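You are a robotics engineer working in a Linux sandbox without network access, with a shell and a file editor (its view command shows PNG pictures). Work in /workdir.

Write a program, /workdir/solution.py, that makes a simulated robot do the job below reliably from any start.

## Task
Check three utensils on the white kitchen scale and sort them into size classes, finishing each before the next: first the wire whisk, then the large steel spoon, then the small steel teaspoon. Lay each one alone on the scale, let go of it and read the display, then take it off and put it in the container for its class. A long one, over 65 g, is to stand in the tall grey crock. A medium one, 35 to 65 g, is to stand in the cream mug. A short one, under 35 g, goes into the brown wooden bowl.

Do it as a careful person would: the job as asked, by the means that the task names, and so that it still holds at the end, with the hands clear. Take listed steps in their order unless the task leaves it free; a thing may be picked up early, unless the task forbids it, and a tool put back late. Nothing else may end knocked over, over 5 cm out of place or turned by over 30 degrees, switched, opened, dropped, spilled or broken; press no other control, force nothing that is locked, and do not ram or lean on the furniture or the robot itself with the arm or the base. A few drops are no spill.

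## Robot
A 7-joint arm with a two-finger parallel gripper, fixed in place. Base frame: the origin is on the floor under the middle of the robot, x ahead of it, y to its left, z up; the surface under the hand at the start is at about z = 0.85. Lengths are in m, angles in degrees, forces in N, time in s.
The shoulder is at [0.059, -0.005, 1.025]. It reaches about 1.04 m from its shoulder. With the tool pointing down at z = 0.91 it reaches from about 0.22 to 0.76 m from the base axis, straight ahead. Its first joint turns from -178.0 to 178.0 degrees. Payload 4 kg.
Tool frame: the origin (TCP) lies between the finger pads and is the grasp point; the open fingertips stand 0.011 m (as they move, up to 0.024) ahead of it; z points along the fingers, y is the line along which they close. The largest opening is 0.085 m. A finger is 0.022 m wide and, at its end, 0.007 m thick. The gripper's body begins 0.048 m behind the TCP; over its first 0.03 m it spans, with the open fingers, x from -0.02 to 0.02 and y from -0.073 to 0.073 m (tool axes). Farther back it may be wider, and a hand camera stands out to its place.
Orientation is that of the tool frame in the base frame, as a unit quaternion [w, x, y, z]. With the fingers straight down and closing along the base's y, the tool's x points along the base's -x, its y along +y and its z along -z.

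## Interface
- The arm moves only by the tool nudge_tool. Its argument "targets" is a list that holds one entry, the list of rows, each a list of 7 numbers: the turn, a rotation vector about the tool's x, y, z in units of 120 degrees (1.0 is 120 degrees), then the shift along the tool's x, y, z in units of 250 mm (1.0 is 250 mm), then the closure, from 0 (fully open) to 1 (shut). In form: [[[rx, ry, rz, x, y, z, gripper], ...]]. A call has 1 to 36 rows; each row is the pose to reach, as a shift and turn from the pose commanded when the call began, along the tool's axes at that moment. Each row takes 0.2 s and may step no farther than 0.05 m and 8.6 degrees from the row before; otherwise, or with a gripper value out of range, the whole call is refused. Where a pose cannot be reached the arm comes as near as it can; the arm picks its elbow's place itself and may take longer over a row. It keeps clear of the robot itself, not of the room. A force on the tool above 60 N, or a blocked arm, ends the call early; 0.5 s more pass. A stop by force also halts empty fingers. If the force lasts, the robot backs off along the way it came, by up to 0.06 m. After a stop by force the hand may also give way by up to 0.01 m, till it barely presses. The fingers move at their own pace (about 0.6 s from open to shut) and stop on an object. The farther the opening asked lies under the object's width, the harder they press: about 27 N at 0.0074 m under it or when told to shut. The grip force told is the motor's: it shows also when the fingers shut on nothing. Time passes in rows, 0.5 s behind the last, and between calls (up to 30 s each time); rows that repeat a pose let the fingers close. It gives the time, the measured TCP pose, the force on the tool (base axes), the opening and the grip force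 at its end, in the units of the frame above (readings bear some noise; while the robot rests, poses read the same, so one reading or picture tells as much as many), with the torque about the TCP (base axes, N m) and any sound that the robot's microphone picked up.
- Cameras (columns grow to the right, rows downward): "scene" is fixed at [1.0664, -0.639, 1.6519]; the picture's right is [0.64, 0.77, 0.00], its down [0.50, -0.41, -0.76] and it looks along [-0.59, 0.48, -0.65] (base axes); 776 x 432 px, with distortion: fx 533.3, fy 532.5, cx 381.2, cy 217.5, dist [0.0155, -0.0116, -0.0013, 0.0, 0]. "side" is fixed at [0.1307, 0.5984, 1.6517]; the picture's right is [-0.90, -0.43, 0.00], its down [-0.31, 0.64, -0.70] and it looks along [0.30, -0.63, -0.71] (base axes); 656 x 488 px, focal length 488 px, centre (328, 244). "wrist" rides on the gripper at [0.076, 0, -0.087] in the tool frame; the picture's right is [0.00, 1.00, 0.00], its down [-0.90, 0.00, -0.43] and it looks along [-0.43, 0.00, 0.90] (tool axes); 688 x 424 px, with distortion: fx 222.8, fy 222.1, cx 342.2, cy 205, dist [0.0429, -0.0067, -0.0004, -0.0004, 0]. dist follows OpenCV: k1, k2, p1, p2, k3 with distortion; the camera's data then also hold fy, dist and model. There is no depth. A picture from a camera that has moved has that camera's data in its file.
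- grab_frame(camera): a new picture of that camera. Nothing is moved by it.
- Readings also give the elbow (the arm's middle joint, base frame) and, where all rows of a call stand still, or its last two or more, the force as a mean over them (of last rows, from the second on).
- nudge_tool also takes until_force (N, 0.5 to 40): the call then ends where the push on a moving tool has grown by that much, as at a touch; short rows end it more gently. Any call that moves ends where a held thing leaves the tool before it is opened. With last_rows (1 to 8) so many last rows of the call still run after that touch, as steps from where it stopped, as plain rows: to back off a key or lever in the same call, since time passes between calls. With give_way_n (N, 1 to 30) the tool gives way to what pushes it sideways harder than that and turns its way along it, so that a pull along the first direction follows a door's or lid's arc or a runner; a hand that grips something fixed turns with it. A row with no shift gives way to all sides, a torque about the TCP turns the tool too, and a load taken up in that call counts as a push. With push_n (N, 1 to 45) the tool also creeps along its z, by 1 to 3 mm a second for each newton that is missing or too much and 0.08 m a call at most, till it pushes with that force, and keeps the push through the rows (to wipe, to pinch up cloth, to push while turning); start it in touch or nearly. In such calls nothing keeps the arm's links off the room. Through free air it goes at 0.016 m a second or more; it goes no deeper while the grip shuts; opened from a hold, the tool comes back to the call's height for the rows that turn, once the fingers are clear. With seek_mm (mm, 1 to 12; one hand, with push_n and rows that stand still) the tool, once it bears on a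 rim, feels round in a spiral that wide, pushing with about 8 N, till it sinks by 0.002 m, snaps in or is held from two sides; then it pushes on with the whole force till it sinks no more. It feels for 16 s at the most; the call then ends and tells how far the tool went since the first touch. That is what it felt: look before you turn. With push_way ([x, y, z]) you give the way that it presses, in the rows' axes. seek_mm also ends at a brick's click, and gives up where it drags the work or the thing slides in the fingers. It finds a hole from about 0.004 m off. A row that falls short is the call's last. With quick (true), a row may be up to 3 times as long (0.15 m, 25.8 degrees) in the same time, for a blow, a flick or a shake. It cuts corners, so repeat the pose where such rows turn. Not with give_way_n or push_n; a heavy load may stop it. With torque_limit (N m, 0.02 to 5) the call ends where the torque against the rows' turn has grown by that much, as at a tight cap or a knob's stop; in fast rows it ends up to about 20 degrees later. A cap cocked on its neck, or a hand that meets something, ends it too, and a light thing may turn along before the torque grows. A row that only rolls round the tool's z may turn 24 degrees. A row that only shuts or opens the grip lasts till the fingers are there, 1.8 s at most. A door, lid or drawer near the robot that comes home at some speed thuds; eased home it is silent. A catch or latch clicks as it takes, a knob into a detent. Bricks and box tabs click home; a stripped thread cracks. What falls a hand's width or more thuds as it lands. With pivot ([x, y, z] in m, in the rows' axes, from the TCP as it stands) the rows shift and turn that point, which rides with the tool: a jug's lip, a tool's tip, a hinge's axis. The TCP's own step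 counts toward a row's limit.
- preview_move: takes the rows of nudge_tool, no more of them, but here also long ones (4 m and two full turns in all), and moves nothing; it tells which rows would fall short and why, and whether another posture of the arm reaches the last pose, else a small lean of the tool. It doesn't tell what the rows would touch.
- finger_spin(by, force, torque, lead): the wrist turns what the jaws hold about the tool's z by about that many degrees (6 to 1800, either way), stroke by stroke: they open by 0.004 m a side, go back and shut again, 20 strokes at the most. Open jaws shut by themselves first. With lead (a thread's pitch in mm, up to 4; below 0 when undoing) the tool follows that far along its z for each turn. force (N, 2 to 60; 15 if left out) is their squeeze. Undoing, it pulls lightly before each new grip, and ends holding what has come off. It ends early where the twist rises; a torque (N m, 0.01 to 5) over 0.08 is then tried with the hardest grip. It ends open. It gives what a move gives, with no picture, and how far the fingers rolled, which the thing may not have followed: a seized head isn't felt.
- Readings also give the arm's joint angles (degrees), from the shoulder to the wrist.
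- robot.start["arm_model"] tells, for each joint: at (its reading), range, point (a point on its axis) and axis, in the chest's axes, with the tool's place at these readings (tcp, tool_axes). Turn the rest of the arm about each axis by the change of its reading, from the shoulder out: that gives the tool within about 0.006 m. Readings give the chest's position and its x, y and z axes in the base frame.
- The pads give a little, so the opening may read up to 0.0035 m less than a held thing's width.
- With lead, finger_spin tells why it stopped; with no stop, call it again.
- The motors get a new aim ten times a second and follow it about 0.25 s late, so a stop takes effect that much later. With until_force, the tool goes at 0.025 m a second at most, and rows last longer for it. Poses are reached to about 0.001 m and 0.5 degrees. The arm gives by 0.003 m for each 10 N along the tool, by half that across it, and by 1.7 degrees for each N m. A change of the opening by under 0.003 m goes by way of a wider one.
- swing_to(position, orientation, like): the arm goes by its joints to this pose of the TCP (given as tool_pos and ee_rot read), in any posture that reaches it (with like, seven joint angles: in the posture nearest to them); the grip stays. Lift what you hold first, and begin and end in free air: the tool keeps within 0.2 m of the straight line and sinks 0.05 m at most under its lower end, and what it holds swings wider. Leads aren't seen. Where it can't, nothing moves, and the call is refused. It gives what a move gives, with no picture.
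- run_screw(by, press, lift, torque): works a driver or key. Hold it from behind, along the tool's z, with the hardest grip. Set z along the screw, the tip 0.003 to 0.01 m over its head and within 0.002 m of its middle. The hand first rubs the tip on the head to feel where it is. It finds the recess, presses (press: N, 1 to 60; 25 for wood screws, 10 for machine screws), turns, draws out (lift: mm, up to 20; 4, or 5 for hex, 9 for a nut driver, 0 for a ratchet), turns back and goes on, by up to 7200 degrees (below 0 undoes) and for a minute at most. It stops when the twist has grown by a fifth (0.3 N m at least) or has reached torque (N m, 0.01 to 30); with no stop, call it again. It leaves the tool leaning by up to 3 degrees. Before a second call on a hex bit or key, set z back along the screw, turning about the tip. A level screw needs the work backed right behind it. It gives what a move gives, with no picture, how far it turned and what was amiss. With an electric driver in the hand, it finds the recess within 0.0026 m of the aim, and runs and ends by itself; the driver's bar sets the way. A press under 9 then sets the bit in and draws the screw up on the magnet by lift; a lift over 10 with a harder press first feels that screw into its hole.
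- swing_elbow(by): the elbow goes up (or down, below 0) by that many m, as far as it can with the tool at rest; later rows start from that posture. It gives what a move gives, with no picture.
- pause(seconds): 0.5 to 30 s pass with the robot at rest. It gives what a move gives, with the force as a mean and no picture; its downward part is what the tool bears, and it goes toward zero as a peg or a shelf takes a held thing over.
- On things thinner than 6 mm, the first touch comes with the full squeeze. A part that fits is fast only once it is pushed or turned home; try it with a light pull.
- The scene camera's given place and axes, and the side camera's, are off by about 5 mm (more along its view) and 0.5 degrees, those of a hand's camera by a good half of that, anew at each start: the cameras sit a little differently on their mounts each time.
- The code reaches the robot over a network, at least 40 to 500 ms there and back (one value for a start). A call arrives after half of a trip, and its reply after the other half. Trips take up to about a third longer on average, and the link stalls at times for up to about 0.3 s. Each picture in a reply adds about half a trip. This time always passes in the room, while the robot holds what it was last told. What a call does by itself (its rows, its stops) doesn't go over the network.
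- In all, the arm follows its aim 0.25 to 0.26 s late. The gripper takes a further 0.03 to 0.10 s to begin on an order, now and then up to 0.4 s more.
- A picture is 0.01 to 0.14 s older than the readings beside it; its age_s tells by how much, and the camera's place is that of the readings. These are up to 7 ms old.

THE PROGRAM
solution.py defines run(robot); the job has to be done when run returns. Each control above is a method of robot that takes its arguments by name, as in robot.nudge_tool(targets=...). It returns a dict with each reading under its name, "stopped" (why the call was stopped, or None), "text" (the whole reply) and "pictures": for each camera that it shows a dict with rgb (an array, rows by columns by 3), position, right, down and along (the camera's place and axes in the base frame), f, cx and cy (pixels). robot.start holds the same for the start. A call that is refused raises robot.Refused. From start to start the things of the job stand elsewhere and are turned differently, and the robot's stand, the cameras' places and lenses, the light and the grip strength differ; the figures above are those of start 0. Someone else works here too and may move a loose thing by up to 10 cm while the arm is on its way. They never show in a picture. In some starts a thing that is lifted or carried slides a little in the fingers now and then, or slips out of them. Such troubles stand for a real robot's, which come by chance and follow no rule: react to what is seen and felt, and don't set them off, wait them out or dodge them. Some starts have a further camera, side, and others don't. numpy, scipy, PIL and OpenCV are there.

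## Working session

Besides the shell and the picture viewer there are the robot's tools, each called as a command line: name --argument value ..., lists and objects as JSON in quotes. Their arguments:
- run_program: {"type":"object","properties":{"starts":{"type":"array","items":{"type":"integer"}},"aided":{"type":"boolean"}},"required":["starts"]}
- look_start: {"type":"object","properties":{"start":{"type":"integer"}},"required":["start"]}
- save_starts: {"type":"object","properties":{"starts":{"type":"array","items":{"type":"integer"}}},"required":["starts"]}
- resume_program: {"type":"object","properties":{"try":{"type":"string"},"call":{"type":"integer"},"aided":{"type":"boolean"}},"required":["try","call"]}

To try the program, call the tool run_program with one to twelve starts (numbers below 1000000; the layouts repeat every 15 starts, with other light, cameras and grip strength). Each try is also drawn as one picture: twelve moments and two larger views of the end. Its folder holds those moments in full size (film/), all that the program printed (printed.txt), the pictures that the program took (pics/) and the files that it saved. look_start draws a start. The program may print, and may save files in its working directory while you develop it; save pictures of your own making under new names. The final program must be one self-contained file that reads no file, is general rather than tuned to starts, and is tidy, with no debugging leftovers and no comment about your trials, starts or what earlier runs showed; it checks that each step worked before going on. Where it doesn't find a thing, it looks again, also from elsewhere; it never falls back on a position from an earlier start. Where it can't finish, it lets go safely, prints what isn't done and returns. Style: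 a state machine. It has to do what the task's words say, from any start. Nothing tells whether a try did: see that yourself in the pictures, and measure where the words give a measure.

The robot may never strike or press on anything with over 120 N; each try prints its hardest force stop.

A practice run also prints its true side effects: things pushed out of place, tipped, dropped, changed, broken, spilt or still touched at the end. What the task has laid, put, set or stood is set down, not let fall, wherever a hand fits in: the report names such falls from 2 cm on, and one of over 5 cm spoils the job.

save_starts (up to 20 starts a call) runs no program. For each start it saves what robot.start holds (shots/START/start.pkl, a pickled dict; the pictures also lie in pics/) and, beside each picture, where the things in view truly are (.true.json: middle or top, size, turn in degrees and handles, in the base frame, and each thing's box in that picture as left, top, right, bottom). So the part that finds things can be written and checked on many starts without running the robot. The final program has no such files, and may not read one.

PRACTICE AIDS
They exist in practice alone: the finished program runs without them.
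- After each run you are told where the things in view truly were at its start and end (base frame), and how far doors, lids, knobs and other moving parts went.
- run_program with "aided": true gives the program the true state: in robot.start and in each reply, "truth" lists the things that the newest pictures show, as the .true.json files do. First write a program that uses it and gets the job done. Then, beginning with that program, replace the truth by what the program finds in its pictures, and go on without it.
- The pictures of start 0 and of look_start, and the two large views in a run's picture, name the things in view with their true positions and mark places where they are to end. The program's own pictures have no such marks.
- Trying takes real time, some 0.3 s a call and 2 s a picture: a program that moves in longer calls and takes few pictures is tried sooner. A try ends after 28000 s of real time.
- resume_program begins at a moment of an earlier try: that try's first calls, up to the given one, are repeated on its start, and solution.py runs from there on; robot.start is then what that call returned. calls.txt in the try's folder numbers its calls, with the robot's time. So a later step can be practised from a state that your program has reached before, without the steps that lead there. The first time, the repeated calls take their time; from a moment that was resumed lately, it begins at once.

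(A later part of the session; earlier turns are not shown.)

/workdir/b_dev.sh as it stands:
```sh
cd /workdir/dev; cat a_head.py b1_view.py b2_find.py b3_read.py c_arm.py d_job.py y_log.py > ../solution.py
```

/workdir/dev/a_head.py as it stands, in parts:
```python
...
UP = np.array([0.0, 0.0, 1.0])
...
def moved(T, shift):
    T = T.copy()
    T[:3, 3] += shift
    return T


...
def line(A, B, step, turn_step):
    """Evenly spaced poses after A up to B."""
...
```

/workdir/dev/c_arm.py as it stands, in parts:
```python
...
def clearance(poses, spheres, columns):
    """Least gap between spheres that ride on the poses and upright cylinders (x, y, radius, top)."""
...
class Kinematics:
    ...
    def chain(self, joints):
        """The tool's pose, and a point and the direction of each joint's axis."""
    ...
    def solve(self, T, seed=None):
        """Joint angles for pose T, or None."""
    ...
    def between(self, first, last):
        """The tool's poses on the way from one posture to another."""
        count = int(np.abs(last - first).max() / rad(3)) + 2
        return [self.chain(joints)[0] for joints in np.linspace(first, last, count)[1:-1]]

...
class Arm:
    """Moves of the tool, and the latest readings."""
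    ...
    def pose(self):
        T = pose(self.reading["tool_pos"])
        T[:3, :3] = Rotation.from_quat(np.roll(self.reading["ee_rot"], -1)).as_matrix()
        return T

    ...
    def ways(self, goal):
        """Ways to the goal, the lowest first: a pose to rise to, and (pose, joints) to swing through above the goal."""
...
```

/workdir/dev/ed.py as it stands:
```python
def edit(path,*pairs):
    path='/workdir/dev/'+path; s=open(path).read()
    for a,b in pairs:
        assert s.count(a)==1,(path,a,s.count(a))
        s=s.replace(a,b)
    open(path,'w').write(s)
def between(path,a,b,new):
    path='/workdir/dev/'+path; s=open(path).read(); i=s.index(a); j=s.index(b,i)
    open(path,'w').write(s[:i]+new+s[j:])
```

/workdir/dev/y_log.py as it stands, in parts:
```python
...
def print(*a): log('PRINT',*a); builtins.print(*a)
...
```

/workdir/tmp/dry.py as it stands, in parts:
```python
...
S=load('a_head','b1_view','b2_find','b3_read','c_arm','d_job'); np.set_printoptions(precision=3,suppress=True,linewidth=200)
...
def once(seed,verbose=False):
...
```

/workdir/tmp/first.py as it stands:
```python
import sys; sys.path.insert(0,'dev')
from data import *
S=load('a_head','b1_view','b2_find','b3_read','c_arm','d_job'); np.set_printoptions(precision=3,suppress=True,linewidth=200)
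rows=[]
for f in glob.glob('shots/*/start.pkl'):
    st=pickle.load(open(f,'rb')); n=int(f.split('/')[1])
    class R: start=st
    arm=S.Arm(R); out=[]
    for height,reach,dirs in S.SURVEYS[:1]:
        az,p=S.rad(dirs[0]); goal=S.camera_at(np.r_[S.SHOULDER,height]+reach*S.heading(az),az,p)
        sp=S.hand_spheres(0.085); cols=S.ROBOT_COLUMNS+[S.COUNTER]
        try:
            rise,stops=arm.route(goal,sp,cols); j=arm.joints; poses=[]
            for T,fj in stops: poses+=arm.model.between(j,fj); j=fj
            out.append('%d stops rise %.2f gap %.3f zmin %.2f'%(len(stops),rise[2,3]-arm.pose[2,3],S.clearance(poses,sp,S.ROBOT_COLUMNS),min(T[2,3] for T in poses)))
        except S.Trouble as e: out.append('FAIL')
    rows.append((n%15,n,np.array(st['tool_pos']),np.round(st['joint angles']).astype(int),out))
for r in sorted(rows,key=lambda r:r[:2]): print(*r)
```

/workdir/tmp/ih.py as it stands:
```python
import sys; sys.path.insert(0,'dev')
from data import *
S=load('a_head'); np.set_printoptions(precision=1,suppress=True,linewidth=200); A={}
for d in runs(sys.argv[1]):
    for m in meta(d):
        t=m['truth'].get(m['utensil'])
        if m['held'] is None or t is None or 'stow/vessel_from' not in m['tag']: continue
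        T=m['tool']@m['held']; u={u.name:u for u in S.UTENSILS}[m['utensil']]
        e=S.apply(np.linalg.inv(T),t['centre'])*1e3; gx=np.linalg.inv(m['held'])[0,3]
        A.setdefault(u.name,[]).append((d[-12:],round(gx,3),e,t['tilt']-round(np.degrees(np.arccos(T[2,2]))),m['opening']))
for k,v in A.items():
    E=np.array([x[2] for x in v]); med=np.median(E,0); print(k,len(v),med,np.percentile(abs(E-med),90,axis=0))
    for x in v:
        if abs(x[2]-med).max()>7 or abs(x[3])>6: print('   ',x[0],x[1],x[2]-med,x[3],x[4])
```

```bash
cd /workdir && export OMP_NUM_THREADS=1 OPENBLAS_NUM_THREADS=1; cat > tmp/dry3.py <<'P'
import sys,traceback; sys.path.insert(0,'tmp')
from dry import *
rt=S.Arm.route; N=[0]
def route(self,goal,sp,cols):
    try: return rt(self,goal,sp,cols)
    except S.OutOfReach:
        N[0]+=1
        if N[0]<2:
            print([f.name for f in traceback.extract_stack()][-5:],'from',self.pose[:3,3],self.pose[:3,2],np.degrees(self.joints).round(),'to',goal[:3,3],S.clearance([self.pose],sp,cols),S.clearance([goal],sp,cols),file=sys.stderr)
            for (rise,j),stops in self.ways(goal):
                a=S.line(self.pose,rise,0.03,1); b=S.line(stops[-1][0],goal,0.03,1); c=[]
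                for T,f in stops: c+=self.model.between(j,f); j=f
                print(rise[2,3].round(3),len(stops),*['%.3f'%S.clearance(p,sp,cols) for p in (a,c,b)],np.round([S.clearance(a,sp,[k]) for k in cols[:9]],3),file=sys.stderr)
        raise
S.Arm.route=route
once(int(sys.argv[1]))
P
python3 tmp/dry3.py 373 2>&1 | cut -c1-250 | awk 'NR==1||NR%3==0'
```

```text
['run', 'stow', 'go', 'travel', 'route'] from [0.535 0.157 0.953] [-0.  0. -1.] [ 18.  30.   0.  83.  -0.  66. -18.] to [0.489 0.725 1.021] 0.04890748287330401 0.034809024441488354
0.953 2 0.049 -0.011 0.035 [0.344 0.444 0.116 0.135 0.117 0.135 0.049 0.108 0.126]
0.993 2 0.055 -0.011 0.035 [0.344 0.444 0.117 0.135 0.125 0.136 0.055 0.124 0.14 ]
1.033 2 0.058 -0.005 0.035 [0.344 0.444 0.118 0.135 0.128 0.136 0.058 0.126 0.141]
     teaspoon [0.526 0.231 0.868] 164 hand [0.441 0.093 1.036] [  2.   2.  -2. 110. -16.  54.  50.] {'scale': array([0.492, 0.144]), 'crock': array([0.585, 0.314]), 'mug': array([0.727, 0.227]), 'bowl': array([0.451, 0.661])}
```

```bash
cd /workdir && export OMP_NUM_THREADS=1 OPENBLAS_NUM_THREADS=1; python3 - <<'P'
import sys; sys.path.insert(0,'dev')
from ed import *
between('c_arm.py',"    def ways(self, goal):","            vias = [",'''    def raised(self, T, joints, level):
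        """A pose and its joints, raised to a level if it is lower and the arm reaches that high."""
        higher = moved(T, UP * (level - T[2, 3]))
        solved = self.model.solve(higher, joints) if level > T[2, 3] else None
        return (T, joints) if solved is None else (higher, solved)

    def ways(self, goal):
        """Ways to the goal, the lowest first: a pose to rise to, and (pose, joints) to swing through above the goal."""
        rise, first, fall, last = self.pose, self.joints, goal, self.model.solve(goal)
        lower = min(rise[2, 3], goal[2, 3])
        for level in np.arange(lower, max(lower, 1.32) + 0.01, 0.04) if last is not None else ():
            (rise, first), (fall, last) = self.raised(rise, first, level), self.raised(fall, last, level)
            halfway = self.model.chain((first + last) / 2)[0]
            middle = np.maximum((rise + fall)[:3, 3] / 2, (-np.inf, -np.inf, level))
''')
P
sed -n '/def raised/,/def route/p' dev/c_arm.py; python3 tmp/dry3.py 373 2>&1 | cut -c1-250 | awk 'NR==1||NR%3==0'; python3 tmp/first.py | grep -c FAIL;  (timeout 500 python3 tmp/dry.py 540 660 > tmp/d1.txt 2>&1 &  timeout 500 python3 tmp/dry.py 660 780 > tmp/d2.txt 2>&1; wait); cat tmp/d1.txt tmp/d2.txt | cut -c1-330; sh b_dev.sh
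```

```text
    def raised(self, T, joints, level):
        """A pose and its joints, raised to a level if it is lower and the arm reaches that high."""
        higher = moved(T, UP * (level - T[2, 3]))
        solved = self.model.solve(higher, joints) if level > T[2, 3] else None
        return (T, joints) if solved is None else (higher, solved)

    def ways(self, goal):
        """Ways to the goal, the lowest first: a pose to rise to, and (pose, joints) to swing through above the goal."""
        rise, first, fall, last = self.pose, self.joints, goal, self.model.solve(goal)
        lower = min(rise[2, 3], goal[2, 3])
        for level in np.arange(lower, max(lower, 1.32) + 0.01, 0.04) if last is not None else ():
            (rise, first), (fall, last) = self.raised(rise, first, level), self.raised(fall, last, level)
            halfway = self.model.chain((first + last) / 2)[0]
            middle = np.maximum((rise + fall)[:3, 3] / 2, (-np.inf, -np.inf, level))
            vias = [moved(halfway, middle - bend * heading(azimuth_of(middle)) - halfway[:3, 3]) for bend in (0, 0.1)]
            direct = np.linalg.norm(halfway[:3, 3] - middle) < 0.04
            for via in [None, *vias] if direct else [*vias, None]:
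                stops = [] if via is None else [(via, self.model.solve(via, (first + last) / 2))]
                if all(joints is not None and self.model.strain(joints) < 1.5 for _, joints in stops):
                    yield (rise, first), stops + [(fall, last)]

    def route(self, goal, spheres, columns):
0
[0, 1, 2, 3, 4, 5, 6, 7, 8, 9, 10, 11, 12, 13, 14]
done 319.0972008705139
[0, 1, 2, 3, 4, 5, 6, 7, 8, 9, 10, 11, 12, 13, 14]
done 304.04420161247253
```

run_program --starts '[134,53,140,141,142,143,144,145,146,147,148,149]' --aided true

```text
start 134: the program ran to its end; ended at 432 s after 199 calls; force stops 0; side effects: none; picture: runs/029_start134/film.png
truly, at the start (base frame, m): whisk middle [0.567, -0.096, 0.873], turned -5.0 degrees; kitchen scale pan top [0.484, 0.178, 0.868], turned -45.0 degrees; utensil crock middle [0.644, 0.461, 0.93], turned 36.0 degrees; tablespoon middle [0.306, 0.107, 0.859], turned 129.0 degrees; mug middle [0.703, 0.287, 0.897], turned -45.0 degrees; teaspoon middle [0.356, 0.339, 0.857], turned 28.0 degrees; wooden bowl middle [0.417, 0.525, 0.882], turned -131.0 degrees; kitchen scale middle [0.472, 0.165, 0.859], turned -45.0 degrees; kitchen scale tare button middle [0.45, 0.065, 0.869], slid to -0.0 (shut 0.0, open 0.002)
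truly, at the end (base frame, m): whisk middle [0.656, 0.468, 0.97], turned -141.0 degrees; kitchen scale pan top [0.484, 0.178, 0.868], turned -45.0 degrees; utensil crock middle [0.644, 0.461, 0.93], turned 36.0 degrees; tablespoon middle [0.718, 0.313, 0.934], turned -157.0 degrees; mug middle [0.703, 0.287, 0.897], turned -45.0 degrees; teaspoon middle [0.439, 0.553, 0.895], turned -129.0 degrees; wooden bowl middle [0.418, 0.527, 0.882], turned -134.0 degrees; kitchen scale middle [0.472, 0.165, 0.859], turned -45.0 degrees; kitchen scale tare button middle [0.45, 0.065, 0.869], slid to -0.0 (shut 0.0, open 0.002); cereal tin lid middle [0.633, 0.775, 0.989], turned -39.0 degrees
truly, parts that move: kitchen scale tare button slides from 0 (shut) to 2 (open) mm: -0 at the start, -0 to -0 on the way, -0 at the end; dial turns from 0 (shut) to 355 (open) degrees: 0 at the start, 0 to 0 on the way, 0 at the end; left hot plate heat dial turns from 210 (shut) to 0 (open) degrees: 210 at the start, 210 to 210 on the way, 210 at the end
whisk: 75 g, for the crock
whisk: in the crock
tablespoon: 46 g, for the mug
tablespoon: in the mug
teaspoon: it is not seen between the fingers
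teaspoon: 24 g, for the bowl
teaspoon: in the bowl

start 53: the program ran to its end; ended at 483 s after 217 calls; force stops 0; side effects: none; picture: runs/029_start53/film.png
truly, at the start (base frame, m): whisk middle [0.302, -0.562, 0.873], turned 89.0 degrees; kitchen scale pan top [0.427, -0.2, 0.868], turned -90.0 degrees; utensil crock middle [0.597, -0.017, 0.93], turned -115.0 degrees; tablespoon middle [0.294, -0.003, 0.859], turned 95.0 degrees; mug middle [0.752, -0.267, 0.897], turned 150.0 degrees; teaspoon middle [0.426, 0.062, 0.857], turned -161.0 degrees; wooden bowl middle [0.735, 0.235, 0.882], turned 160.0 degrees
truly, at the end (base frame, m): whisk middle [0.611, -0.021, 0.97], turned 174.0 degrees; kitchen scale pan top [0.427, -0.2, 0.868], turned -90.0 degrees; utensil crock middle [0.597, -0.017, 0.93], turned -115.0 degrees; tablespoon middle [0.797, -0.285, 0.934], turned 160.0 degrees; mug middle [0.752, -0.267, 0.897], turned 150.0 degrees; teaspoon middle [0.765, 0.243, 0.894], turned -162.0 degrees; wooden bowl middle [0.736, 0.235, 0.882], turned 159.0 degrees; cereal tin lid middle [0.995, 0.2, 0.989], turned -84.0 degrees; cereal tin middle [0.995, 0.2, 0.92], turned -84.0 degrees; strawberry middle [0.704, 0.599, 0.912], turned 106.0 degrees; strawberry middle [0.69, 0.596, 0.891], turned 153.0 degrees; enamel milk pot middle [0.946, -0.078, 0.9], turned -115.0 degrees
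truly, parts that move: kitchen scale tare button slides from 0 (shut) to 2 (open) mm: -0 at the start, -0 to -0 on the way, -0 at the end; left hot plate heat dial turns from 210 (shut) to 0 (open) degrees: 210 at the start, 210 to 210 on the way, 210 at the end; dial turns from 0 (shut) to 355 (open) degrees: 0 at the start, 0 to 0 on the way, 0 at the end; right hot plate heat dial turns from 210 (shut) to 0 (open) degrees: 210 at the start, 210 to 210 on the way, 210 at the end
whisk: 75 g, for the crock
whisk: it is not seen between the fingers
whisk: in the crock
tablespoon: it is not seen between the fingers
tablespoon: 46 g, for the mug
tablespoon: in the mug
teaspoon: 24 g, for the bowl
teaspoon: in the bowl

start 140: the program ran to its end; ended at 445 s after 195 calls; force stops 0; side effects: none; picture: runs/029_start140/film.png
truly, at the start (base frame, m): whisk middle [0.298, -0.446, 0.873], turned -116.0 degrees; kitchen scale pan top [0.468, -0.193, 0.868], turned -90.0 degrees; utensil crock middle [0.695, 0.052, 0.93], turned -160.0 degrees; tablespoon middle [0.442, -0.03, 0.859], turned 7.0 degrees; mug middle [0.7, -0.271, 0.897], turned -90.0 degrees; teaspoon middle [0.354, 0.163, 0.857], turned -49.0 degrees; wooden bowl middle [0.528, 0.233, 0.882], turned -180.0 degrees; kitchen scale tare button middle [0.364, -0.248, 0.869], slid to -0.0 (shut 0.0, open 0.002); kitchen scale middle [0.45, -0.193, 0.859], turned -90.0 degrees
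truly, at the end (base frame, m): whisk middle [0.709, 0.05, 0.97], turned -179.0 degrees; kitchen scale pan top [0.468, -0.193, 0.868], turned -90.0 degrees; utensil crock middle [0.695, 0.052, 0.93], turned -160.0 degrees; tablespoon middle [0.729, -0.263, 0.934], turned 161.0 degrees; mug middle [0.7, -0.271, 0.897], turned -90.0 degrees; teaspoon middle [0.559, 0.246, 0.895], turned -157.0 degrees; wooden bowl middle [0.53, 0.234, 0.882], turned 178.0 degrees; kitchen scale middle [0.45, -0.193, 0.859], turned -90.0 degrees; strawberry middle [0.704, 0.499, 0.912], turned 106.0 degrees
truly, parts that move: kitchen scale tare button slides from 0 (shut) to 2 (open) mm: -0 at the start, -0 to -0 on the way, -0 at the end; dial turns from 0 (shut) to 355 (open) degrees: 0 at the start, 0 to 0 on the way, 0 at the end; left hot plate heat dial turns from 210 (shut) to 0 (open) degrees: 210 at the start, 210 to 210 on the way, 210 at the end
whisk: 75 g, for the crock
whisk: in the crock
tablespoon: 46 g, for the mug
tablespoon: in the mug
teaspoon: 24 g, for the bowl
teaspoon: in the bowl

start 141: the program ran to its end; ended at 432 s after 191 calls; force stops 0; side effects: none; picture: runs/029_start141/film.png
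truly, at the start (base frame, m): whisk middle [0.416, -0.115, 0.873], turned -117.0 degrees; kitchen scale pan top [0.468, 0.173, 0.868], turned -90.0 degrees; utensil crock middle [0.726, 0.263, 0.93], turned -137.0 degrees; tablespoon middle [0.397, 0.373, 0.859], turned 4.0 degrees; mug middle [0.745, 0.058, 0.897], turned -1.0 degrees; teaspoon middle [0.39, 0.669, 0.857], turned -66.0 degrees; wooden bowl middle [0.595, 0.547, 0.882], turned 14.0 degrees; kitchen scale tare button middle [0.364, 0.118, 0.869], slid to -0.0 (shut 0.0, open 0.002); kitchen scale middle [0.45, 0.173, 0.859], turned -90.0 degrees; trivet middle [0.655, -0.102, 0.859], turned -86.0 degrees
truly, at the end (base frame, m): whisk middle [0.741, 0.265, 0.97], turned -162.0 degrees; kitchen scale pan top [0.468, 0.173, 0.868], turned -90.0 degrees; utensil crock middle [0.726, 0.263, 0.93], turned -137.0 degrees; tablespoon middle [0.757, 0.063, 0.934], turned -178.0 degrees; mug middle [0.745, 0.058, 0.897], turned -1.0 degrees; teaspoon middle [0.621, 0.57, 0.895], turned -138.0 degrees; wooden bowl middle [0.596, 0.548, 0.882], turned 12.0 degrees; kitchen scale middle [0.45, 0.173, 0.859], turned -90.0 degrees; kitchen scale tare button middle [0.364, 0.118, 0.869], slid to -0.0 (shut 0.0, open 0.002)
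truly, parts that move: kitchen scale tare button slides from 0 (shut) to 2 (open) mm: -0 at the start, -0 to -0 on the way, -0 at the end; left hot plate heat dial turns from 210 (shut) to 0 (open) degrees: 210 at the start, 210 to 210 on the way, 210 at the end; right hot plate heat dial turns from 210 (shut) to 0 (open) degrees: 210 at the start, 210 to 210 on the way, 210 at the end; dial turns from 0 (shut) to 355 (open) degrees: 0 at the start, 0 to 0 on the way, 0 at the end
whisk: 75 g, for the crock
whisk: in the crock
tablespoon: 46 g, for the mug
tablespoon: in the mug
teaspoon: 24 g, for the bowl
teaspoon: in the bowl

start 142: the program ran to its end; ended at 446 s after 200 calls; force stops 0; side effects: none; picture: runs/029_start142/film.png
truly, at the start (base frame, m): whisk middle [0.319, -0.462, 0.873], turned -52.0 degrees; kitchen scale pan top [0.418, -0.088, 0.868], turned -90.0 degrees; utensil crock middle [0.785, 0.225, 0.93], turned -81.0 degrees; tablespoon middle [0.289, 0.156, 0.859], turned -124.0 degrees; mug middle [0.622, -0.131, 0.897], turned 116.0 degrees; teaspoon middle [0.369, 0.311, 0.857], turned -169.0 degrees; wooden bowl middle [0.548, 0.137, 0.882], turned 131.0 degrees; kitchen scale middle [0.4, -0.088, 0.859], turned -90.0 degrees; kitchen scale tare button middle [0.314, -0.143, 0.869], slid to -0.0 (shut 0.0, open 0.002)
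truly, at the end (base frame, m): whisk middle [0.798, 0.23, 0.97], turned -158.0 degrees; kitchen scale pan top [0.418, -0.088, 0.868], turned -90.0 degrees; utensil crock middle [0.785, 0.225, 0.93], turned -81.0 degrees; tablespoon middle [0.661, -0.152, 0.934], turned 163.0 degrees; mug middle [0.622, -0.131, 0.897], turned 116.0 degrees; teaspoon middle [0.578, 0.143, 0.895], turned -164.0 degrees; wooden bowl middle [0.548, 0.137, 0.882], turned 131.0 degrees; kitchen scale middle [0.4, -0.088, 0.859], turned -90.0 degrees; kitchen scale tare button middle [0.314, -0.143, 0.869], slid to -0.0 (shut 0.0, open 0.002)
truly, parts that move: kitchen scale tare button slides from 0 (shut) to 2 (open) mm: -0 at the start, -0 to -0 on the way, -0 at the end; left hot plate heat dial turns from 210 (shut) to 0 (open) degrees: 210 at the start, 210 to 210 on the way, 210 at the end; dial turns from 0 (shut) to 355 (open) degrees: 0 at the start, 0 to 0 on the way, 0 at the end
whisk: 75 g, for the crock
whisk: in the crock
tablespoon: 46 g, for the mug
tablespoon: in the mug
teaspoon: 24 g, for the bowl
teaspoon: in the bowl

start 143: the program ran to its end; ended at 490 s after 233 calls; force stops 0; side effects: none; picture: runs/029_start143/film.png
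truly, at the start (base frame, m): whisk middle [0.302, -0.562, 0.873], turned 89.0 degrees; kitchen scale pan top [0.427, -0.2, 0.868], turned -90.0 degrees; utensil crock middle [0.597, -0.017, 0.93], turned -115.0 degrees; tablespoon middle [0.294, -0.003, 0.859], turned 95.0 degrees; mug middle [0.752, -0.267, 0.897], turned 150.0 degrees; teaspoon middle [0.426, 0.062, 0.857], turned -161.0 degrees; wooden bowl middle [0.735, 0.235, 0.882], turned 160.0 degrees
truly, at the end (base frame, m): whisk middle [0.611, -0.024, 0.97], turned 175.0 degrees; kitchen scale pan top [0.427, -0.2, 0.868], turned -90.0 degrees; utensil crock middle [0.597, -0.017, 0.93], turned -115.0 degrees; tablespoon middle [0.797, -0.286, 0.934], turned 158.0 degrees; mug middle [0.752, -0.267, 0.897], turned 150.0 degrees; teaspoon middle [0.77, 0.242, 0.896], turned -160.0 degrees; wooden bowl middle [0.736, 0.235, 0.882], turned 159.0 degrees; cereal tin lid middle [0.995, 0.2, 0.989], turned -84.0 degrees; cereal tin middle [0.995, 0.2, 0.92], turned -84.0 degrees; strawberry middle [0.704, 0.599, 0.912], turned 106.0 degrees; strawberry middle [0.69, 0.596, 0.891], turned 153.0 degrees; enamel milk pot middle [0.946, -0.078, 0.9], turned -115.0 degrees
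truly, parts that move: kitchen scale tare button slides from 0 (shut) to 2 (open) mm: -0 at the start, -0 to -0 on the way, -0 at the end; left hot plate heat dial turns from 210 (shut) to 0 (open) degrees: 210 at the start, 210 to 210 on the way, 210 at the end; dial turns from 0 (shut) to 355 (open) degrees: 0 at the start, 0 to 0 on the way, 0 at the end; right hot plate heat dial turns from 210 (shut) to 0 (open) degrees: 210 at the start, 210 to 210 on the way, 210 at the end
whisk: it is not seen between the fingers
whisk: 75 g, for the crock
whisk: in the crock
tablespoon: 46 g, for the mug
tablespoon: in the mug
teaspoon: 24 g, for the bowl
teaspoon: the handle is not in the fingers
teaspoon: in the bowl

start 144: the program ran to its end; ended at 517 s after 238 calls; force stops 0; side effects: none; picture: runs/029_start144/film.png
truly, at the start (base frame, m): whisk middle [0.296, -0.518, 0.873], turned 38.0 degrees; kitchen scale pan top [0.418, -0.255, 0.868], turned -90.0 degrees; utensil crock middle [0.637, -0.185, 0.93], turned 167.0 degrees; tablespoon middle [0.411, -0.042, 0.859], turned -177.0 degrees; mug middle [0.65, -0.333, 0.897], turned -90.0 degrees; teaspoon middle [0.298, 0.207, 0.857], turned 15.0 degrees; wooden bowl middle [0.709, 0.062, 0.882], turned 156.0 degrees; strawberry middle [0.654, 0.449, 0.912], turned 106.0 degrees; strawberry middle [0.613, 0.472, 0.889], turned -154.0 degrees
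truly, at the end (base frame, m): whisk middle [0.651, -0.188, 0.97], turned 167.0 degrees; kitchen scale pan top [0.418, -0.255, 0.868], turned -90.0 degrees; utensil crock middle [0.637, -0.185, 0.93], turned 167.0 degrees; tablespoon middle [0.678, -0.305, 0.934], turned -165.0 degrees; mug middle [0.65, -0.333, 0.897], turned -90.0 degrees; teaspoon middle [0.743, 0.065, 0.895], turned -175.0 degrees; wooden bowl middle [0.71, 0.062, 0.882], turned 157.0 degrees; cereal tin lid middle [0.945, 0.05, 0.989], turned -84.0 degrees; cereal tin middle [0.945, 0.05, 0.92], turned -84.0 degrees; enamel milk pot middle [0.937, -0.133, 0.9], turned -115.0 degrees; kitchen scale middle [0.4, -0.255, 0.859], turned -90.0 degrees; strawberry middle [0.654, 0.449, 0.912], turned 106.0 degrees; strawberry middle [0.64, 0.446, 0.891], turned 153.0 degrees
truly, parts that move: kitchen scale tare button slides from 0 (shut) to 2 (open) mm: -0 at the start, -0 to -0 on the way, -0 at the end; dial turns from 0 (shut) to 355 (open) degrees: 0 at the start, 0 to 0 on the way, 0 at the end; left hot plate heat dial turns from 210 (shut) to 0 (open) degrees: 210 at the start, 210 to 210 on the way, 210 at the end
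whisk: 75 g, for the crock
whisk: in the crock
tablespoon: the handle is not in the fingers
tablespoon: 46 g, for the mug
tablespoon: in the mug
teaspoon: the handle is not in the fingers
teaspoon: 24 g, for the bowl
teaspoon: in the bowl

start 145: the program ran to its end; ended at 442 s after 203 calls; force stops 0; side effects: none; picture: runs/029_start145/film.png
truly, at the start (base frame, m): whisk middle [0.27, -0.032, 0.872], turned 15.0 degrees; kitchen scale pan top [0.418, 0.143, 0.868], turned -90.0 degrees; utensil crock middle [0.688, 0.317, 0.93], turned -154.0 degrees; tablespoon middle [0.246, 0.537, 0.859], turned -147.0 degrees; mug middle [0.763, 0.138, 0.897], turned -8.0 degrees; teaspoon middle [0.373, 0.347, 0.857], turned 63.0 degrees; wooden bowl middle [0.483, 0.549, 0.882], turned 56.0 degrees; kitchen scale tare button middle [0.314, 0.088, 0.869], slid to -0.0 (shut 0.0, open 0.002); kitchen scale middle [0.4, 0.143, 0.859], turned -90.0 degrees; trivet middle [0.605, -0.132, 0.859], turned -86.0 degrees
truly, at the end (base frame, m): whisk middle [0.701, 0.323, 0.97], turned -154.0 degrees; kitchen scale pan top [0.418, 0.143, 0.868], turned -90.0 degrees; utensil crock middle [0.688, 0.317, 0.93], turned -154.0 degrees; tablespoon middle [0.775, 0.145, 0.934], turned -169.0 degrees; mug middle [0.763, 0.138, 0.897], turned -8.0 degrees; teaspoon middle [0.507, 0.576, 0.895], turned -131.0 degrees; wooden bowl middle [0.483, 0.551, 0.882], turned 52.0 degrees; kitchen scale middle [0.4, 0.143, 0.859], turned -90.0 degrees; kitchen scale tare button middle [0.314, 0.088, 0.869], slid to -0.0 (shut 0.0, open 0.002)
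truly, parts that move: kitchen scale tare button slides from 0 (shut) to 2 (open) mm: -0 at the start, -0 to -0 on the way, -0 at the end; left hot plate heat dial turns from 210 (shut) to 0 (open) degrees: 210 at the start, 210 to 210 on the way, 210 at the end; dial turns from 0 (shut) to 355 (open) degrees: 0 at the start, 0 to 0 on the way, 0 at the end; right hot plate heat dial turns from 210 (shut) to 0 (open) degrees: 210 at the start, 210 to 210 on the way, 210 at the end
whisk: 75 g, for the crock
whisk: in the crock
tablespoon: 46 g, for the mug
tablespoon: in the mug
teaspoon: it is not seen between the fingers
teaspoon: 24 g, for the bowl
teaspoon: in the bowl

start 146: the program ran to its end; ended at 536 s after 213 calls; force stops 0; side effects: none; picture: runs/029_start146/film.png
truly, at the start (base frame, m): whisk middle [0.321, -0.397, 0.873], turned -130.0 degrees; kitchen scale pan top [0.468, -0.104, 0.868], turned -90.0 degrees; utensil crock middle [0.803, 0.19, 0.93], turned 150.0 degrees; tablespoon middle [0.384, 0.294, 0.859], turned 166.0 degrees; mug middle [0.7, -0.182, 0.897], turned -90.0 degrees; teaspoon middle [0.295, 0.061, 0.857], turned -123.0 degrees; wooden bowl middle [0.552, 0.118, 0.882], turned 4.0 degrees; kitchen scale tare button middle [0.364, -0.159, 0.869], slid to -0.0 (shut 0.0, open 0.002); kitchen scale middle [0.45, -0.104, 0.859], turned -90.0 degrees
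truly, at the end (base frame, m): whisk middle [0.817, 0.192, 0.97], turned -164.0 degrees; kitchen scale pan top [0.468, -0.104, 0.868], turned -90.0 degrees; utensil crock middle [0.803, 0.19, 0.93], turned 150.0 degrees; tablespoon middle [0.73, -0.17, 0.934], turned 166.0 degrees; mug middle [0.7, -0.182, 0.897], turned -90.0 degrees; teaspoon middle [0.584, 0.125, 0.895], turned -166.0 degrees; wooden bowl middle [0.552, 0.118, 0.882], turned 4.0 degrees; kitchen scale middle [0.45, -0.104, 0.859], turned -90.0 degrees; kitchen scale tare button middle [0.364, -0.159, 0.869], slid to -0.0 (shut 0.0, open 0.002)
truly, parts that move: kitchen scale tare button slides from 0 (shut) to 2 (open) mm: -0 at the start, -0 to -0 on the way, -0 at the end; left hot plate heat dial turns from 210 (shut) to 0 (open) degrees: 210 at the start, 210 to 210 on the way, 210 at the end; dial turns from 0 (shut) to 355 (open) degrees: 0 at the start, 0 to 0 on the way, 0 at the end
whisk: 75 g, for the crock
whisk: in the crock
tablespoon: 46 g, for the mug
tablespoon: in the mug
teaspoon: 24 g, for the bowl
teaspoon: the handle is not in the fingers
teaspoon: in the bowl

start 147: the program ran to its end; ended at 404 s after 197 calls; force stops 0; side effects: none; picture: runs/029_start147/film.png
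truly, at the start (base frame, m): whisk middle [0.711, -0.091, 0.873], turned -33.0 degrees; kitchen scale pan top [0.495, 0.167, 0.868], turned -45.0 degrees; utensil crock middle [0.631, 0.443, 0.93], turned 57.0 degrees; tablespoon middle [0.312, 0.107, 0.859], turned 129.0 degrees; mug middle [0.755, 0.265, 0.897], turned -130.0 degrees; teaspoon middle [0.161, 0.474, 0.857], turned 145.0 degrees; wooden bowl middle [0.379, 0.639, 0.882], turned 146.0 degrees; kitchen scale middle [0.482, 0.154, 0.859], turned -45.0 degrees
truly, at the end (base frame, m): whisk middle [0.644, 0.448, 0.97], turned -149.0 degrees; kitchen scale pan top [0.495, 0.167, 0.868], turned -45.0 degrees; utensil crock middle [0.631, 0.443, 0.93], turned 57.0 degrees; tablespoon middle [0.795, 0.288, 0.934], turned -160.0 degrees; mug middle [0.755, 0.265, 0.897], turned -130.0 degrees; teaspoon middle [0.392, 0.67, 0.895], turned -115.0 degrees; wooden bowl middle [0.379, 0.64, 0.882], turned 147.0 degrees; cereal tin lid middle [0.633, 0.775, 0.989], turned -39.0 degrees; strawberry middle [0.144, 0.851, 0.912], turned 151.0 degrees; strawberry middle [0.137, 0.839, 0.891], turned -162.0 degrees; strawberry middle [0.099, 0.838, 0.889], turned -109.0 degrees; cereal tin middle [0.633, 0.775, 0.92], turned -39.0 degrees; strawberry middle [0.139, 0.879, 0.891], turned 57.0 degrees; cereal bowl middle [0.113, 0.863, 0.893], turned -45.0 degrees; strawberry middle [0.118, 0.862, 0.882], turned -176.0 degrees; strawberry middle [0.093, 0.871, 0.909], turned -21.0 degrees
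truly, parts that move: kitchen scale tare button slides from 0 (shut) to 2 (open) mm: -0 at the start, -0 to -0 on the way, -0 at the end; left hot plate heat dial turns from 210 (shut) to 0 (open) degrees: 210 at the start, 210 to 210 on the way, 210 at the end; dial turns from 0 (shut) to 355 (open) degrees: 0 at the start, 0 to 0 on the way, 0 at the end; right hot plate heat dial turns from 210 (shut) to 0 (open) degrees: 210 at the start, 210 to 210 on the way, 210 at the end
whisk: 75 g, for the crock
whisk: in the crock
tablespoon: 46 g, for the mug
tablespoon: in the mug
teaspoon: 24 g, for the bowl
teaspoon: in the bowl

start 148: the program ran to its end; ended at 400 s after 193 calls; force stops 0; side effects: none; picture: runs/029_start148/film.png
truly, at the start (base frame, m): whisk middle [0.651, -0.138, 0.873], turned -162.0 degrees; kitchen scale pan top [0.505, 0.157, 0.868], turned -45.0 degrees; utensil crock middle [0.594, 0.395, 0.93], turned -99.0 degrees; tablespoon middle [0.287, 0.294, 0.859], turned -30.0 degrees; mug middle [0.716, 0.242, 0.897], turned 126.0 degrees; teaspoon middle [0.204, 0.49, 0.857], turned -27.0 degrees; wooden bowl middle [0.451, 0.661, 0.882], turned -14.0 degrees; kitchen scale tare button middle [0.47, 0.045, 0.869], slid to -0.0 (shut 0.0, open 0.002); kitchen scale middle [0.492, 0.144, 0.859], turned -45.0 degrees
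truly, at the end (base frame, m): whisk middle [0.609, 0.398, 0.97], turned -146.0 degrees; kitchen scale pan top [0.505, 0.157, 0.868], turned -45.0 degrees; utensil crock middle [0.594, 0.395, 0.93], turned -99.0 degrees; tablespoon middle [0.756, 0.236, 0.934], turned -166.0 degrees; mug middle [0.716, 0.242, 0.897], turned 126.0 degrees; teaspoon middle [0.473, 0.687, 0.895], turned -126.0 degrees; wooden bowl middle [0.451, 0.664, 0.881], turned -20.0 degrees; cereal tin lid middle [0.562, 0.845, 0.989], turned -39.0 degrees; cereal tin middle [0.562, 0.845, 0.92], turned -39.0 degrees; enamel milk pot middle [0.785, 0.61, 0.9], turned -70.0 degrees
truly, parts that move: kitchen scale tare button slides from 0 (shut) to 2 (open) mm: -0 at the start, -0 to -0 on the way, -0 at the end; left hot plate heat dial turns from 210 (shut) to 0 (open) degrees: 210 at the start, 210 to 210 on the way, 210 at the end; dial turns from 0 (shut) to 355 (open) degrees: 0 at the start, 0 to 0 on the way, 0 at the end; right hot plate heat dial turns from 210 (shut) to 0 (open) degrees: 210 at the start, 210 to 210 on the way, 210 at the end
whisk: 75 g, for the crock
whisk: in the crock
tablespoon: 46 g, for the mug
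tablespoon: in the mug
teaspoon: 24 g, for the bowl
teaspoon: in the bowl

start 149: the program ran to its end; ended at 408 s after 199 calls; force stops 0; side effects: none; picture: runs/029_start149/film.png
truly, at the start (base frame, m): whisk middle [0.567, -0.096, 0.873], turned -5.0 degrees; kitchen scale pan top [0.484, 0.178, 0.868], turned -45.0 degrees; utensil crock middle [0.644, 0.461, 0.93], turned 36.0 degrees; tablespoon middle [0.306, 0.107, 0.859], turned 129.0 degrees; mug middle [0.703, 0.287, 0.897], turned -45.0 degrees; teaspoon middle [0.356, 0.339, 0.857], turned 28.0 degrees; wooden bowl middle [0.417, 0.525, 0.882], turned -131.0 degrees; kitchen scale tare button middle [0.45, 0.065, 0.869], slid to -0.0 (shut 0.0, open 0.002); kitchen scale middle [0.472, 0.165, 0.859], turned -45.0 degrees
truly, at the end (base frame, m): whisk middle [0.657, 0.467, 0.97], turned -144.0 degrees; kitchen scale pan top [0.484, 0.178, 0.868], turned -45.0 degrees; utensil crock middle [0.644, 0.461, 0.93], turned 36.0 degrees; tablespoon middle [0.719, 0.312, 0.934], turned -156.0 degrees; mug middle [0.703, 0.287, 0.897], turned -45.0 degrees; teaspoon middle [0.43, 0.557, 0.895], turned -135.0 degrees; wooden bowl middle [0.417, 0.525, 0.882], turned -131.0 degrees; kitchen scale middle [0.472, 0.165, 0.859], turned -45.0 degrees; kitchen scale tare button middle [0.45, 0.065, 0.869], slid to -0.0 (shut 0.0, open 0.002)
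truly, parts that move: kitchen scale tare button slides from 0 (shut) to 2 (open) mm: -0 at the start, -0 to -0 on the way, -0 at the end; dial turns from 0 (shut) to 355 (open) degrees: 0 at the start, 0 to 0 on the way, 0 at the end; left hot plate heat dial turns from 210 (shut) to 0 (open) degrees: 210 at the start, 210 to 210 on the way, 210 at the end
whisk: 75 g, for the crock
whisk: in the crock
tablespoon: 46 g, for the mug
tablespoon: in the mug
teaspoon: 24 g, for the bowl
teaspoon: it is not seen between the fingers
teaspoon: in the bowl
```

```bash
cd /workdir && grep -n "check_scale/look_at_scale\|MOVED" runs/029_start53/log.txt | head -9 | cut -c1-170; echo; grep -n "MOVED\|PRINT" runs/017_start53/log.txt | cut -c1-150 | head -24; sed -n 20,33p runs/017_start53/log.txt | cut -c1-160; diff runs/017_start53/solution.py runs/018_start56/solution.py | head -60
```

```text
47:  mv SW check_scale/look_at_scale 9.3s 37 deg [0.461 0.018 1.048] 0.0851 [  8   2   5 107   0  55   0] off 5 0.5 
48:  mv SW check_scale/look_at_scale 4.5s 69 deg [ 0.309 -0.199  0.977] 0.0851 [-48  -2   6 127 -22  46  69] off 8 0.4 
49:  pic 14 check_scale/look_at_scale wrist
52:  mv SW check_scale/look_at_scale 2.7s 8 deg [ 0.312 -0.2    0.957] 0.0851 [-48   0   6 129 -24  42  71] off 8 0.5 
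53:  pic 15 check_scale/look_at_scale wrist
79:   MOVED whisk [ 0.302 -0.562  0.873] [ 0.426 -0.202  0.891] 135.0 0
128:   MOVED whisk [ 0.426 -0.202  0.891] [ 0.64  -0.019  1.167] 176.0 70
136:   MOVED whisk [ 0.64  -0.019  1.167] [ 0.611 -0.021  0.97 ] 174.0 64
143:  mv SW check_scale/look_at_scale 8.8s 69 deg [ 0.309 -0.201  0.976] 0.0849 [-52  -2   3 126 -23  46  69] off 5 0.6 

46:   MOVED utensil crock [ 0.597 -0.017  0.93 ] [ 0.647 -0.044  0.93 ] -111.0 0
75:   MOVED whisk [ 0.302 -0.562  0.873] [ 0.426 -0.201  0.891] 134.0 0
85:PRINT whisk: 75 g, for the crock
110:   MOVED whisk [ 0.426 -0.201  0.891] [ 0.69  -0.048  1.167] 174.0 70
118:   MOVED whisk [ 0.69  -0.048  1.167] [ 0.661 -0.05   0.969] 170.0 64
121:PRINT whisk: in the crock
156:   MOVED tablespoon [ 0.294 -0.003  0.859] [ 0.429 -0.203  0.877] 135.0 0
166:PRINT tablespoon: 46 g, for the mug
189:PRINT tablespoon: it is not seen in the mug
254:PRINT tablespoon: it is not seen in the mug
303:   MOVED tablespoon [ 0.429 -0.203  0.877] [ 0.803 -0.288  1.073] 154.0 69
311:   MOVED tablespoon [ 0.803 -0.288  1.073] [ 0.797 -0.285  0.934] 155.0 53
314:PRINT tablespoon: in the mug
349:   MOVED teaspoon [0.426 0.062 0.857] [ 0.428 -0.201  0.875] 135.0 5
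359:PRINT teaspoon: 24 g, for the bowl
364:   MOVED strawberry [0.663 0.622 0.889] [0.69  0.596 0.891] 153.0 34
388:   MOVED teaspoon [ 0.428 -0.201  0.875] [0.789 0.253 0.991] -161.0 34
389:   MOVED strawberry [0.69  0.596 0.891] [0.71  0.661 0.889] -78.0 7
397:   MOVED teaspoon [0.789 0.253 0.991] [0.767 0.243 0.895] -165.0 32
398:   MOVED strawberry [0.71  0.661 0.889] [0.69  0.596 0.891] 153.0 34
401:PRINT teaspoon: in the bowl
  pic 6 find_vessels/verified_vessel/look_for_vessel wrist
    > find_vessel crock [ 0.596 -0.018  0.85 ] 0 ERR -1.2 -0.5 0.0 tilt 0
  mv SW find_vessels/verified_vessel/look_for_vessel 9.0s 148 deg [0.521 0.077 1.216] 0.0851 [ 28  15   3  63  24  95 -73] off 2 0.6 
  pic 7 find_vessels/verified_vessel/look_for_vessel wrist
    > find_vessel crock [ 0.597 -0.019  0.85 ] 0 ERR -0.4 -2.2 0.0 tilt 0
    > likely_vessels mug [ 0.767 -0.276  0.85 ] 0 ERR 1.0 0.4 -150.0 tilt 0 | [0.95  0.193 0.85 ] 0 ERR 78.1 -497.5 -150.0 tilt 0
  mv SW find_vessels/verified_vessel/look_for_vessel 6.2s 57 deg [ 0.583 -0.098  1.183] 0.0851 [ -6  19   3  60   4  85 -15] off 2 0.7 
  mv SW find_vessels/verified_vessel/look_for_vessel 3.2s 46 deg [ 0.646 -0.274  1.15 ] 0.0851 [-32  31  -3  51 -11  75  29] off 2 0.5 
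  pic 8 find_vessels/verified_vessel/look_for_vessel wrist
    > find_vessel mug [ 0.768 -0.276  0.85 ] 152 ERR 1.1 -0.4 2.0 tilt 0
  mv SW find_vessels/verified_vessel/look_for_vessel 4.7s 59 deg [ 0.676 -0.196  1.151] 0.0851 [-10  31   3  52  11  75 -30] off 2 0.3 
  pic 9 find_vessels/verified_vessel/look_for_vessel wrist
    > find_vessel mug [ 0.768 -0.276  0.85 ] 152 ERR 0.9 0.1 2.0 tilt 0
    > likely_vessels bowl [0.73  0.235 0.85 ] 0 ERR -4.5 -0.3 0.0 tilt 0
63c63
<     0.020, (-0.075, -0.055, -0.092, -0.030), 0.020, rad(12), 0.42)
---
>     0.020, (-0.075, -0.055, -0.092, -0.030), 0.020, rad(12), 0.44)
69c69
<     0.030, (-0.040, -0.020, -0.060, -0.080, 0.005), 0.003, 0.0, 0.47)
---
>     0.030, (-0.040, -0.020, -0.060, -0.080, 0.005), 0.003, 0.0, 0.48)
74c74
<     0.023, (-0.030, -0.012, -0.045, -0.058, 0.003), 0.0025, 0.0, 0.55)
---
>     0.023, (-0.030, -0.012, -0.045, -0.058, 0.003), 0.0025, 0.0, 0.57)
370c370
<         """How well all the parts in sight fit, from 0 to 1."""
---
>         """How well all the parts in sight fit, from 0 to 1. A shadow or a glare may weaken one of them."""
373,374c373,376
<         self.parts = parts / np.maximum(seen, 0.3)
<         return np.exp(np.log(np.maximum(self.parts[seen > 0.3], 0.03)).mean()) if (seen > 0.3).any() else 0.0
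---
>         parts = np.sort(parts[seen > 0.3] / seen[seen > 0.3])
>         if len(parts) < 2:
>             return 0.0
>         return np.exp(np.log(np.maximum(parts, max(0.6 * parts[1], 0.03))).mean())
439d440
<             judge.parts = chart.parts
447c448
< def utensil_fits(views, utensil, floor_under, near=None, count=6):
---
> def utensil_fits(views, utensil, floor_under, near=None, count=8):
465c466
<     return [T for score, T in utensil_fits(views, utensil, floor_under)[:4] if score > 0.2]
---
>     return [T for score, T in utensil_fits(views, utensil, floor_under)[:5] if score > 0.18]
468,469c469,473
< def find_utensil(view, utensil, floor_under, near, leniency=0.0):
<     """The utensil's pose about a place, unless what lies there looks more like another one."""
---
> def find_utensil(view, utensil, floor_under, near, expected, leniency):
>     """The utensil's pose about a place, unless what lies there looks more like another one.
> 
>     A poorer fit will do at the pose where it is expected, if there is one.
>     """
472d475
<     find_utensil.fits = fits
473a477,478
>         if expected is not None and close_to(T, expected, 0.012, rad(6)):
>             score += 0.1
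487d491
<     still_lying.fit = chart.score(edges, place), within, beyond, place
497c501
<     return T if score > 0.52 else None
---
>     return T if score > (0.55 if near is None else 0.65) else None
554d557
<     has_gained.n = new.sum()
614d616
<     read_display.fit = misfits[best], misfits[second], best, second
1015c1017
<     (1.36, 0.46, ((-38, 12), (-38, 42), (5, 42), (5, 12), (48, 12), (48, 42))),
```

```bash
cd /workdir && export OMP_NUM_THREADS=1 OPENBLAS_NUM_THREADS=1; python3 tmp/su.py 029 120 | cut -c1-220; python3 tmp/ih.py 029; grep -h "MOVED wooden bowl" runs/029*/log.txt | head
```

```text
029_start53
    ['END 482.9']
    [23] locate whisk err [-0.4  6.9 -4.4  0. ] 0.55
    [24] whisk: it is not seen between the fingers <- > still_lying False [ 0.421 -0.207  0.868] 131 ERR -0.4 6.9 -4.4 tilt 0
    [32] tablespoon: it is not seen between the fingers <- > still_lying False [ 0.295 -0.001  0.85 ] 96 ERR -94.4 -1.9 0.8 tilt 0
029_start134
    ['END 431.2']
    [43] teaspoon: it is not seen between the fingers <- > still_lying False [0.357 0.34  0.85 ] 28 ERR -40.3 -34.6 -5.8 tilt 13
029_start140
    ['END 444.8']
    [16] locate whisk err [-8.5 -0.7  0.5  0. ] 0.68
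029_start141 ['END 431.7']
029_start142 ['END 445.9']
029_start143
    ['END 489.5']
    [17] whisk: it is not seen between the fingers <- > still_lying False [ 0.302 -0.562  0.85 ] 89 ERR 60.8 31.2 1.0 tilt 0
    [18] locate whisk None 0.17
    [54] mv stow 433.6 [ 0.443  -0.221   1.0732] [0.3, 0.0, 1.5] 0.002 0.0 [-28  18   3  80  -1  82 -16] dz 0.0002 stopped in row 4: the held thing left the tool; the commanded pose is now the measured one
    [54] teaspoon: the handle is not in the fingers <- mv stow 433.6 [ 0.443  -0.221   1.0732] [0.3, 0.0, 1.5] 0.002 0.0 [-28  18   3  80  -1  82 -16] dz 0.0002 stopped in row
029_start144
    ['END 516.8']
    [30] tablespoon: the handle is not in the fingers <- mv SW lay 0.8s 29 deg [ 0.354 -0.123  0.936] 0.0022 [-21  10   2 118  -1  52   3] off 29 185.0 the held thing left the t
    [46] teaspoon: the handle is not in the fingers <- mv SW lay 2.9s 66 deg [0.33  0.087 0.936] 0.0013 [ 18   5   0 124  -1  51   6] off 33 125.5 the held thing left the tool
029_start145
    ['END 441.7']
    [43] teaspoon: it is not seen between the fingers <- > still_lying False [0.374 0.349 0.85 ] 63 ERR 53.4 -10.7 -2.1 tilt 0
029_start146
    ['END 535.0']
    [35] scene ['find_vessel', 'mug'] err [ 21.8   8.5 150.    0. ]
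    [38] scene ['find_vessel', 'mug'] err [ 21.8   8.4 150.    0. ]
    [50] teaspoon: the handle is not in the fingers <- mv pick/rise 478.8 [ 0.4889 -0.0826  0.9037] [-0.1, 0.1, -0.8] 0.0023 0.2 [-11  26   0 101   0  53  56]
029_start147
    ['END 404.0']
    [29] locate tablespoon None 0.48
029_start148 ['END 399.3']
029_start149
    ['END 407.4']
    [50] teaspoon: it is not seen between the fingers <- > still_lying False [0.485 0.176 0.868] 90 ERR 14.2 -48.1 -11.9 tilt 13
    [54] scene > find_vessel bowl None (in view)
dz lay tablespoon 6.90 7.35 7.80 | dz lay teaspoon 7.50 7.90 9.20 | dz lay whisk 6.90 7.35 10.90 | dz pick tablespoon 21.00 21.30 21.60 | dz pick teaspoon 21.60 21.80 22.60 | dz pick whisk 20.60 20.90 21.80 | dz stow tab
whisk 12 [ 1.7  0.7 23.1] [4.6 0.4 1.4]
tablespoon 12 [-0.4 -0.4  9.9] [3.  0.5 0.4]
teaspoon 12 [-1.  -0.2  7.1] [2.3 1.  0.8]
    029_start149 -0.03 [ 1.1 -2.7 -0.4] 60 0.003
```

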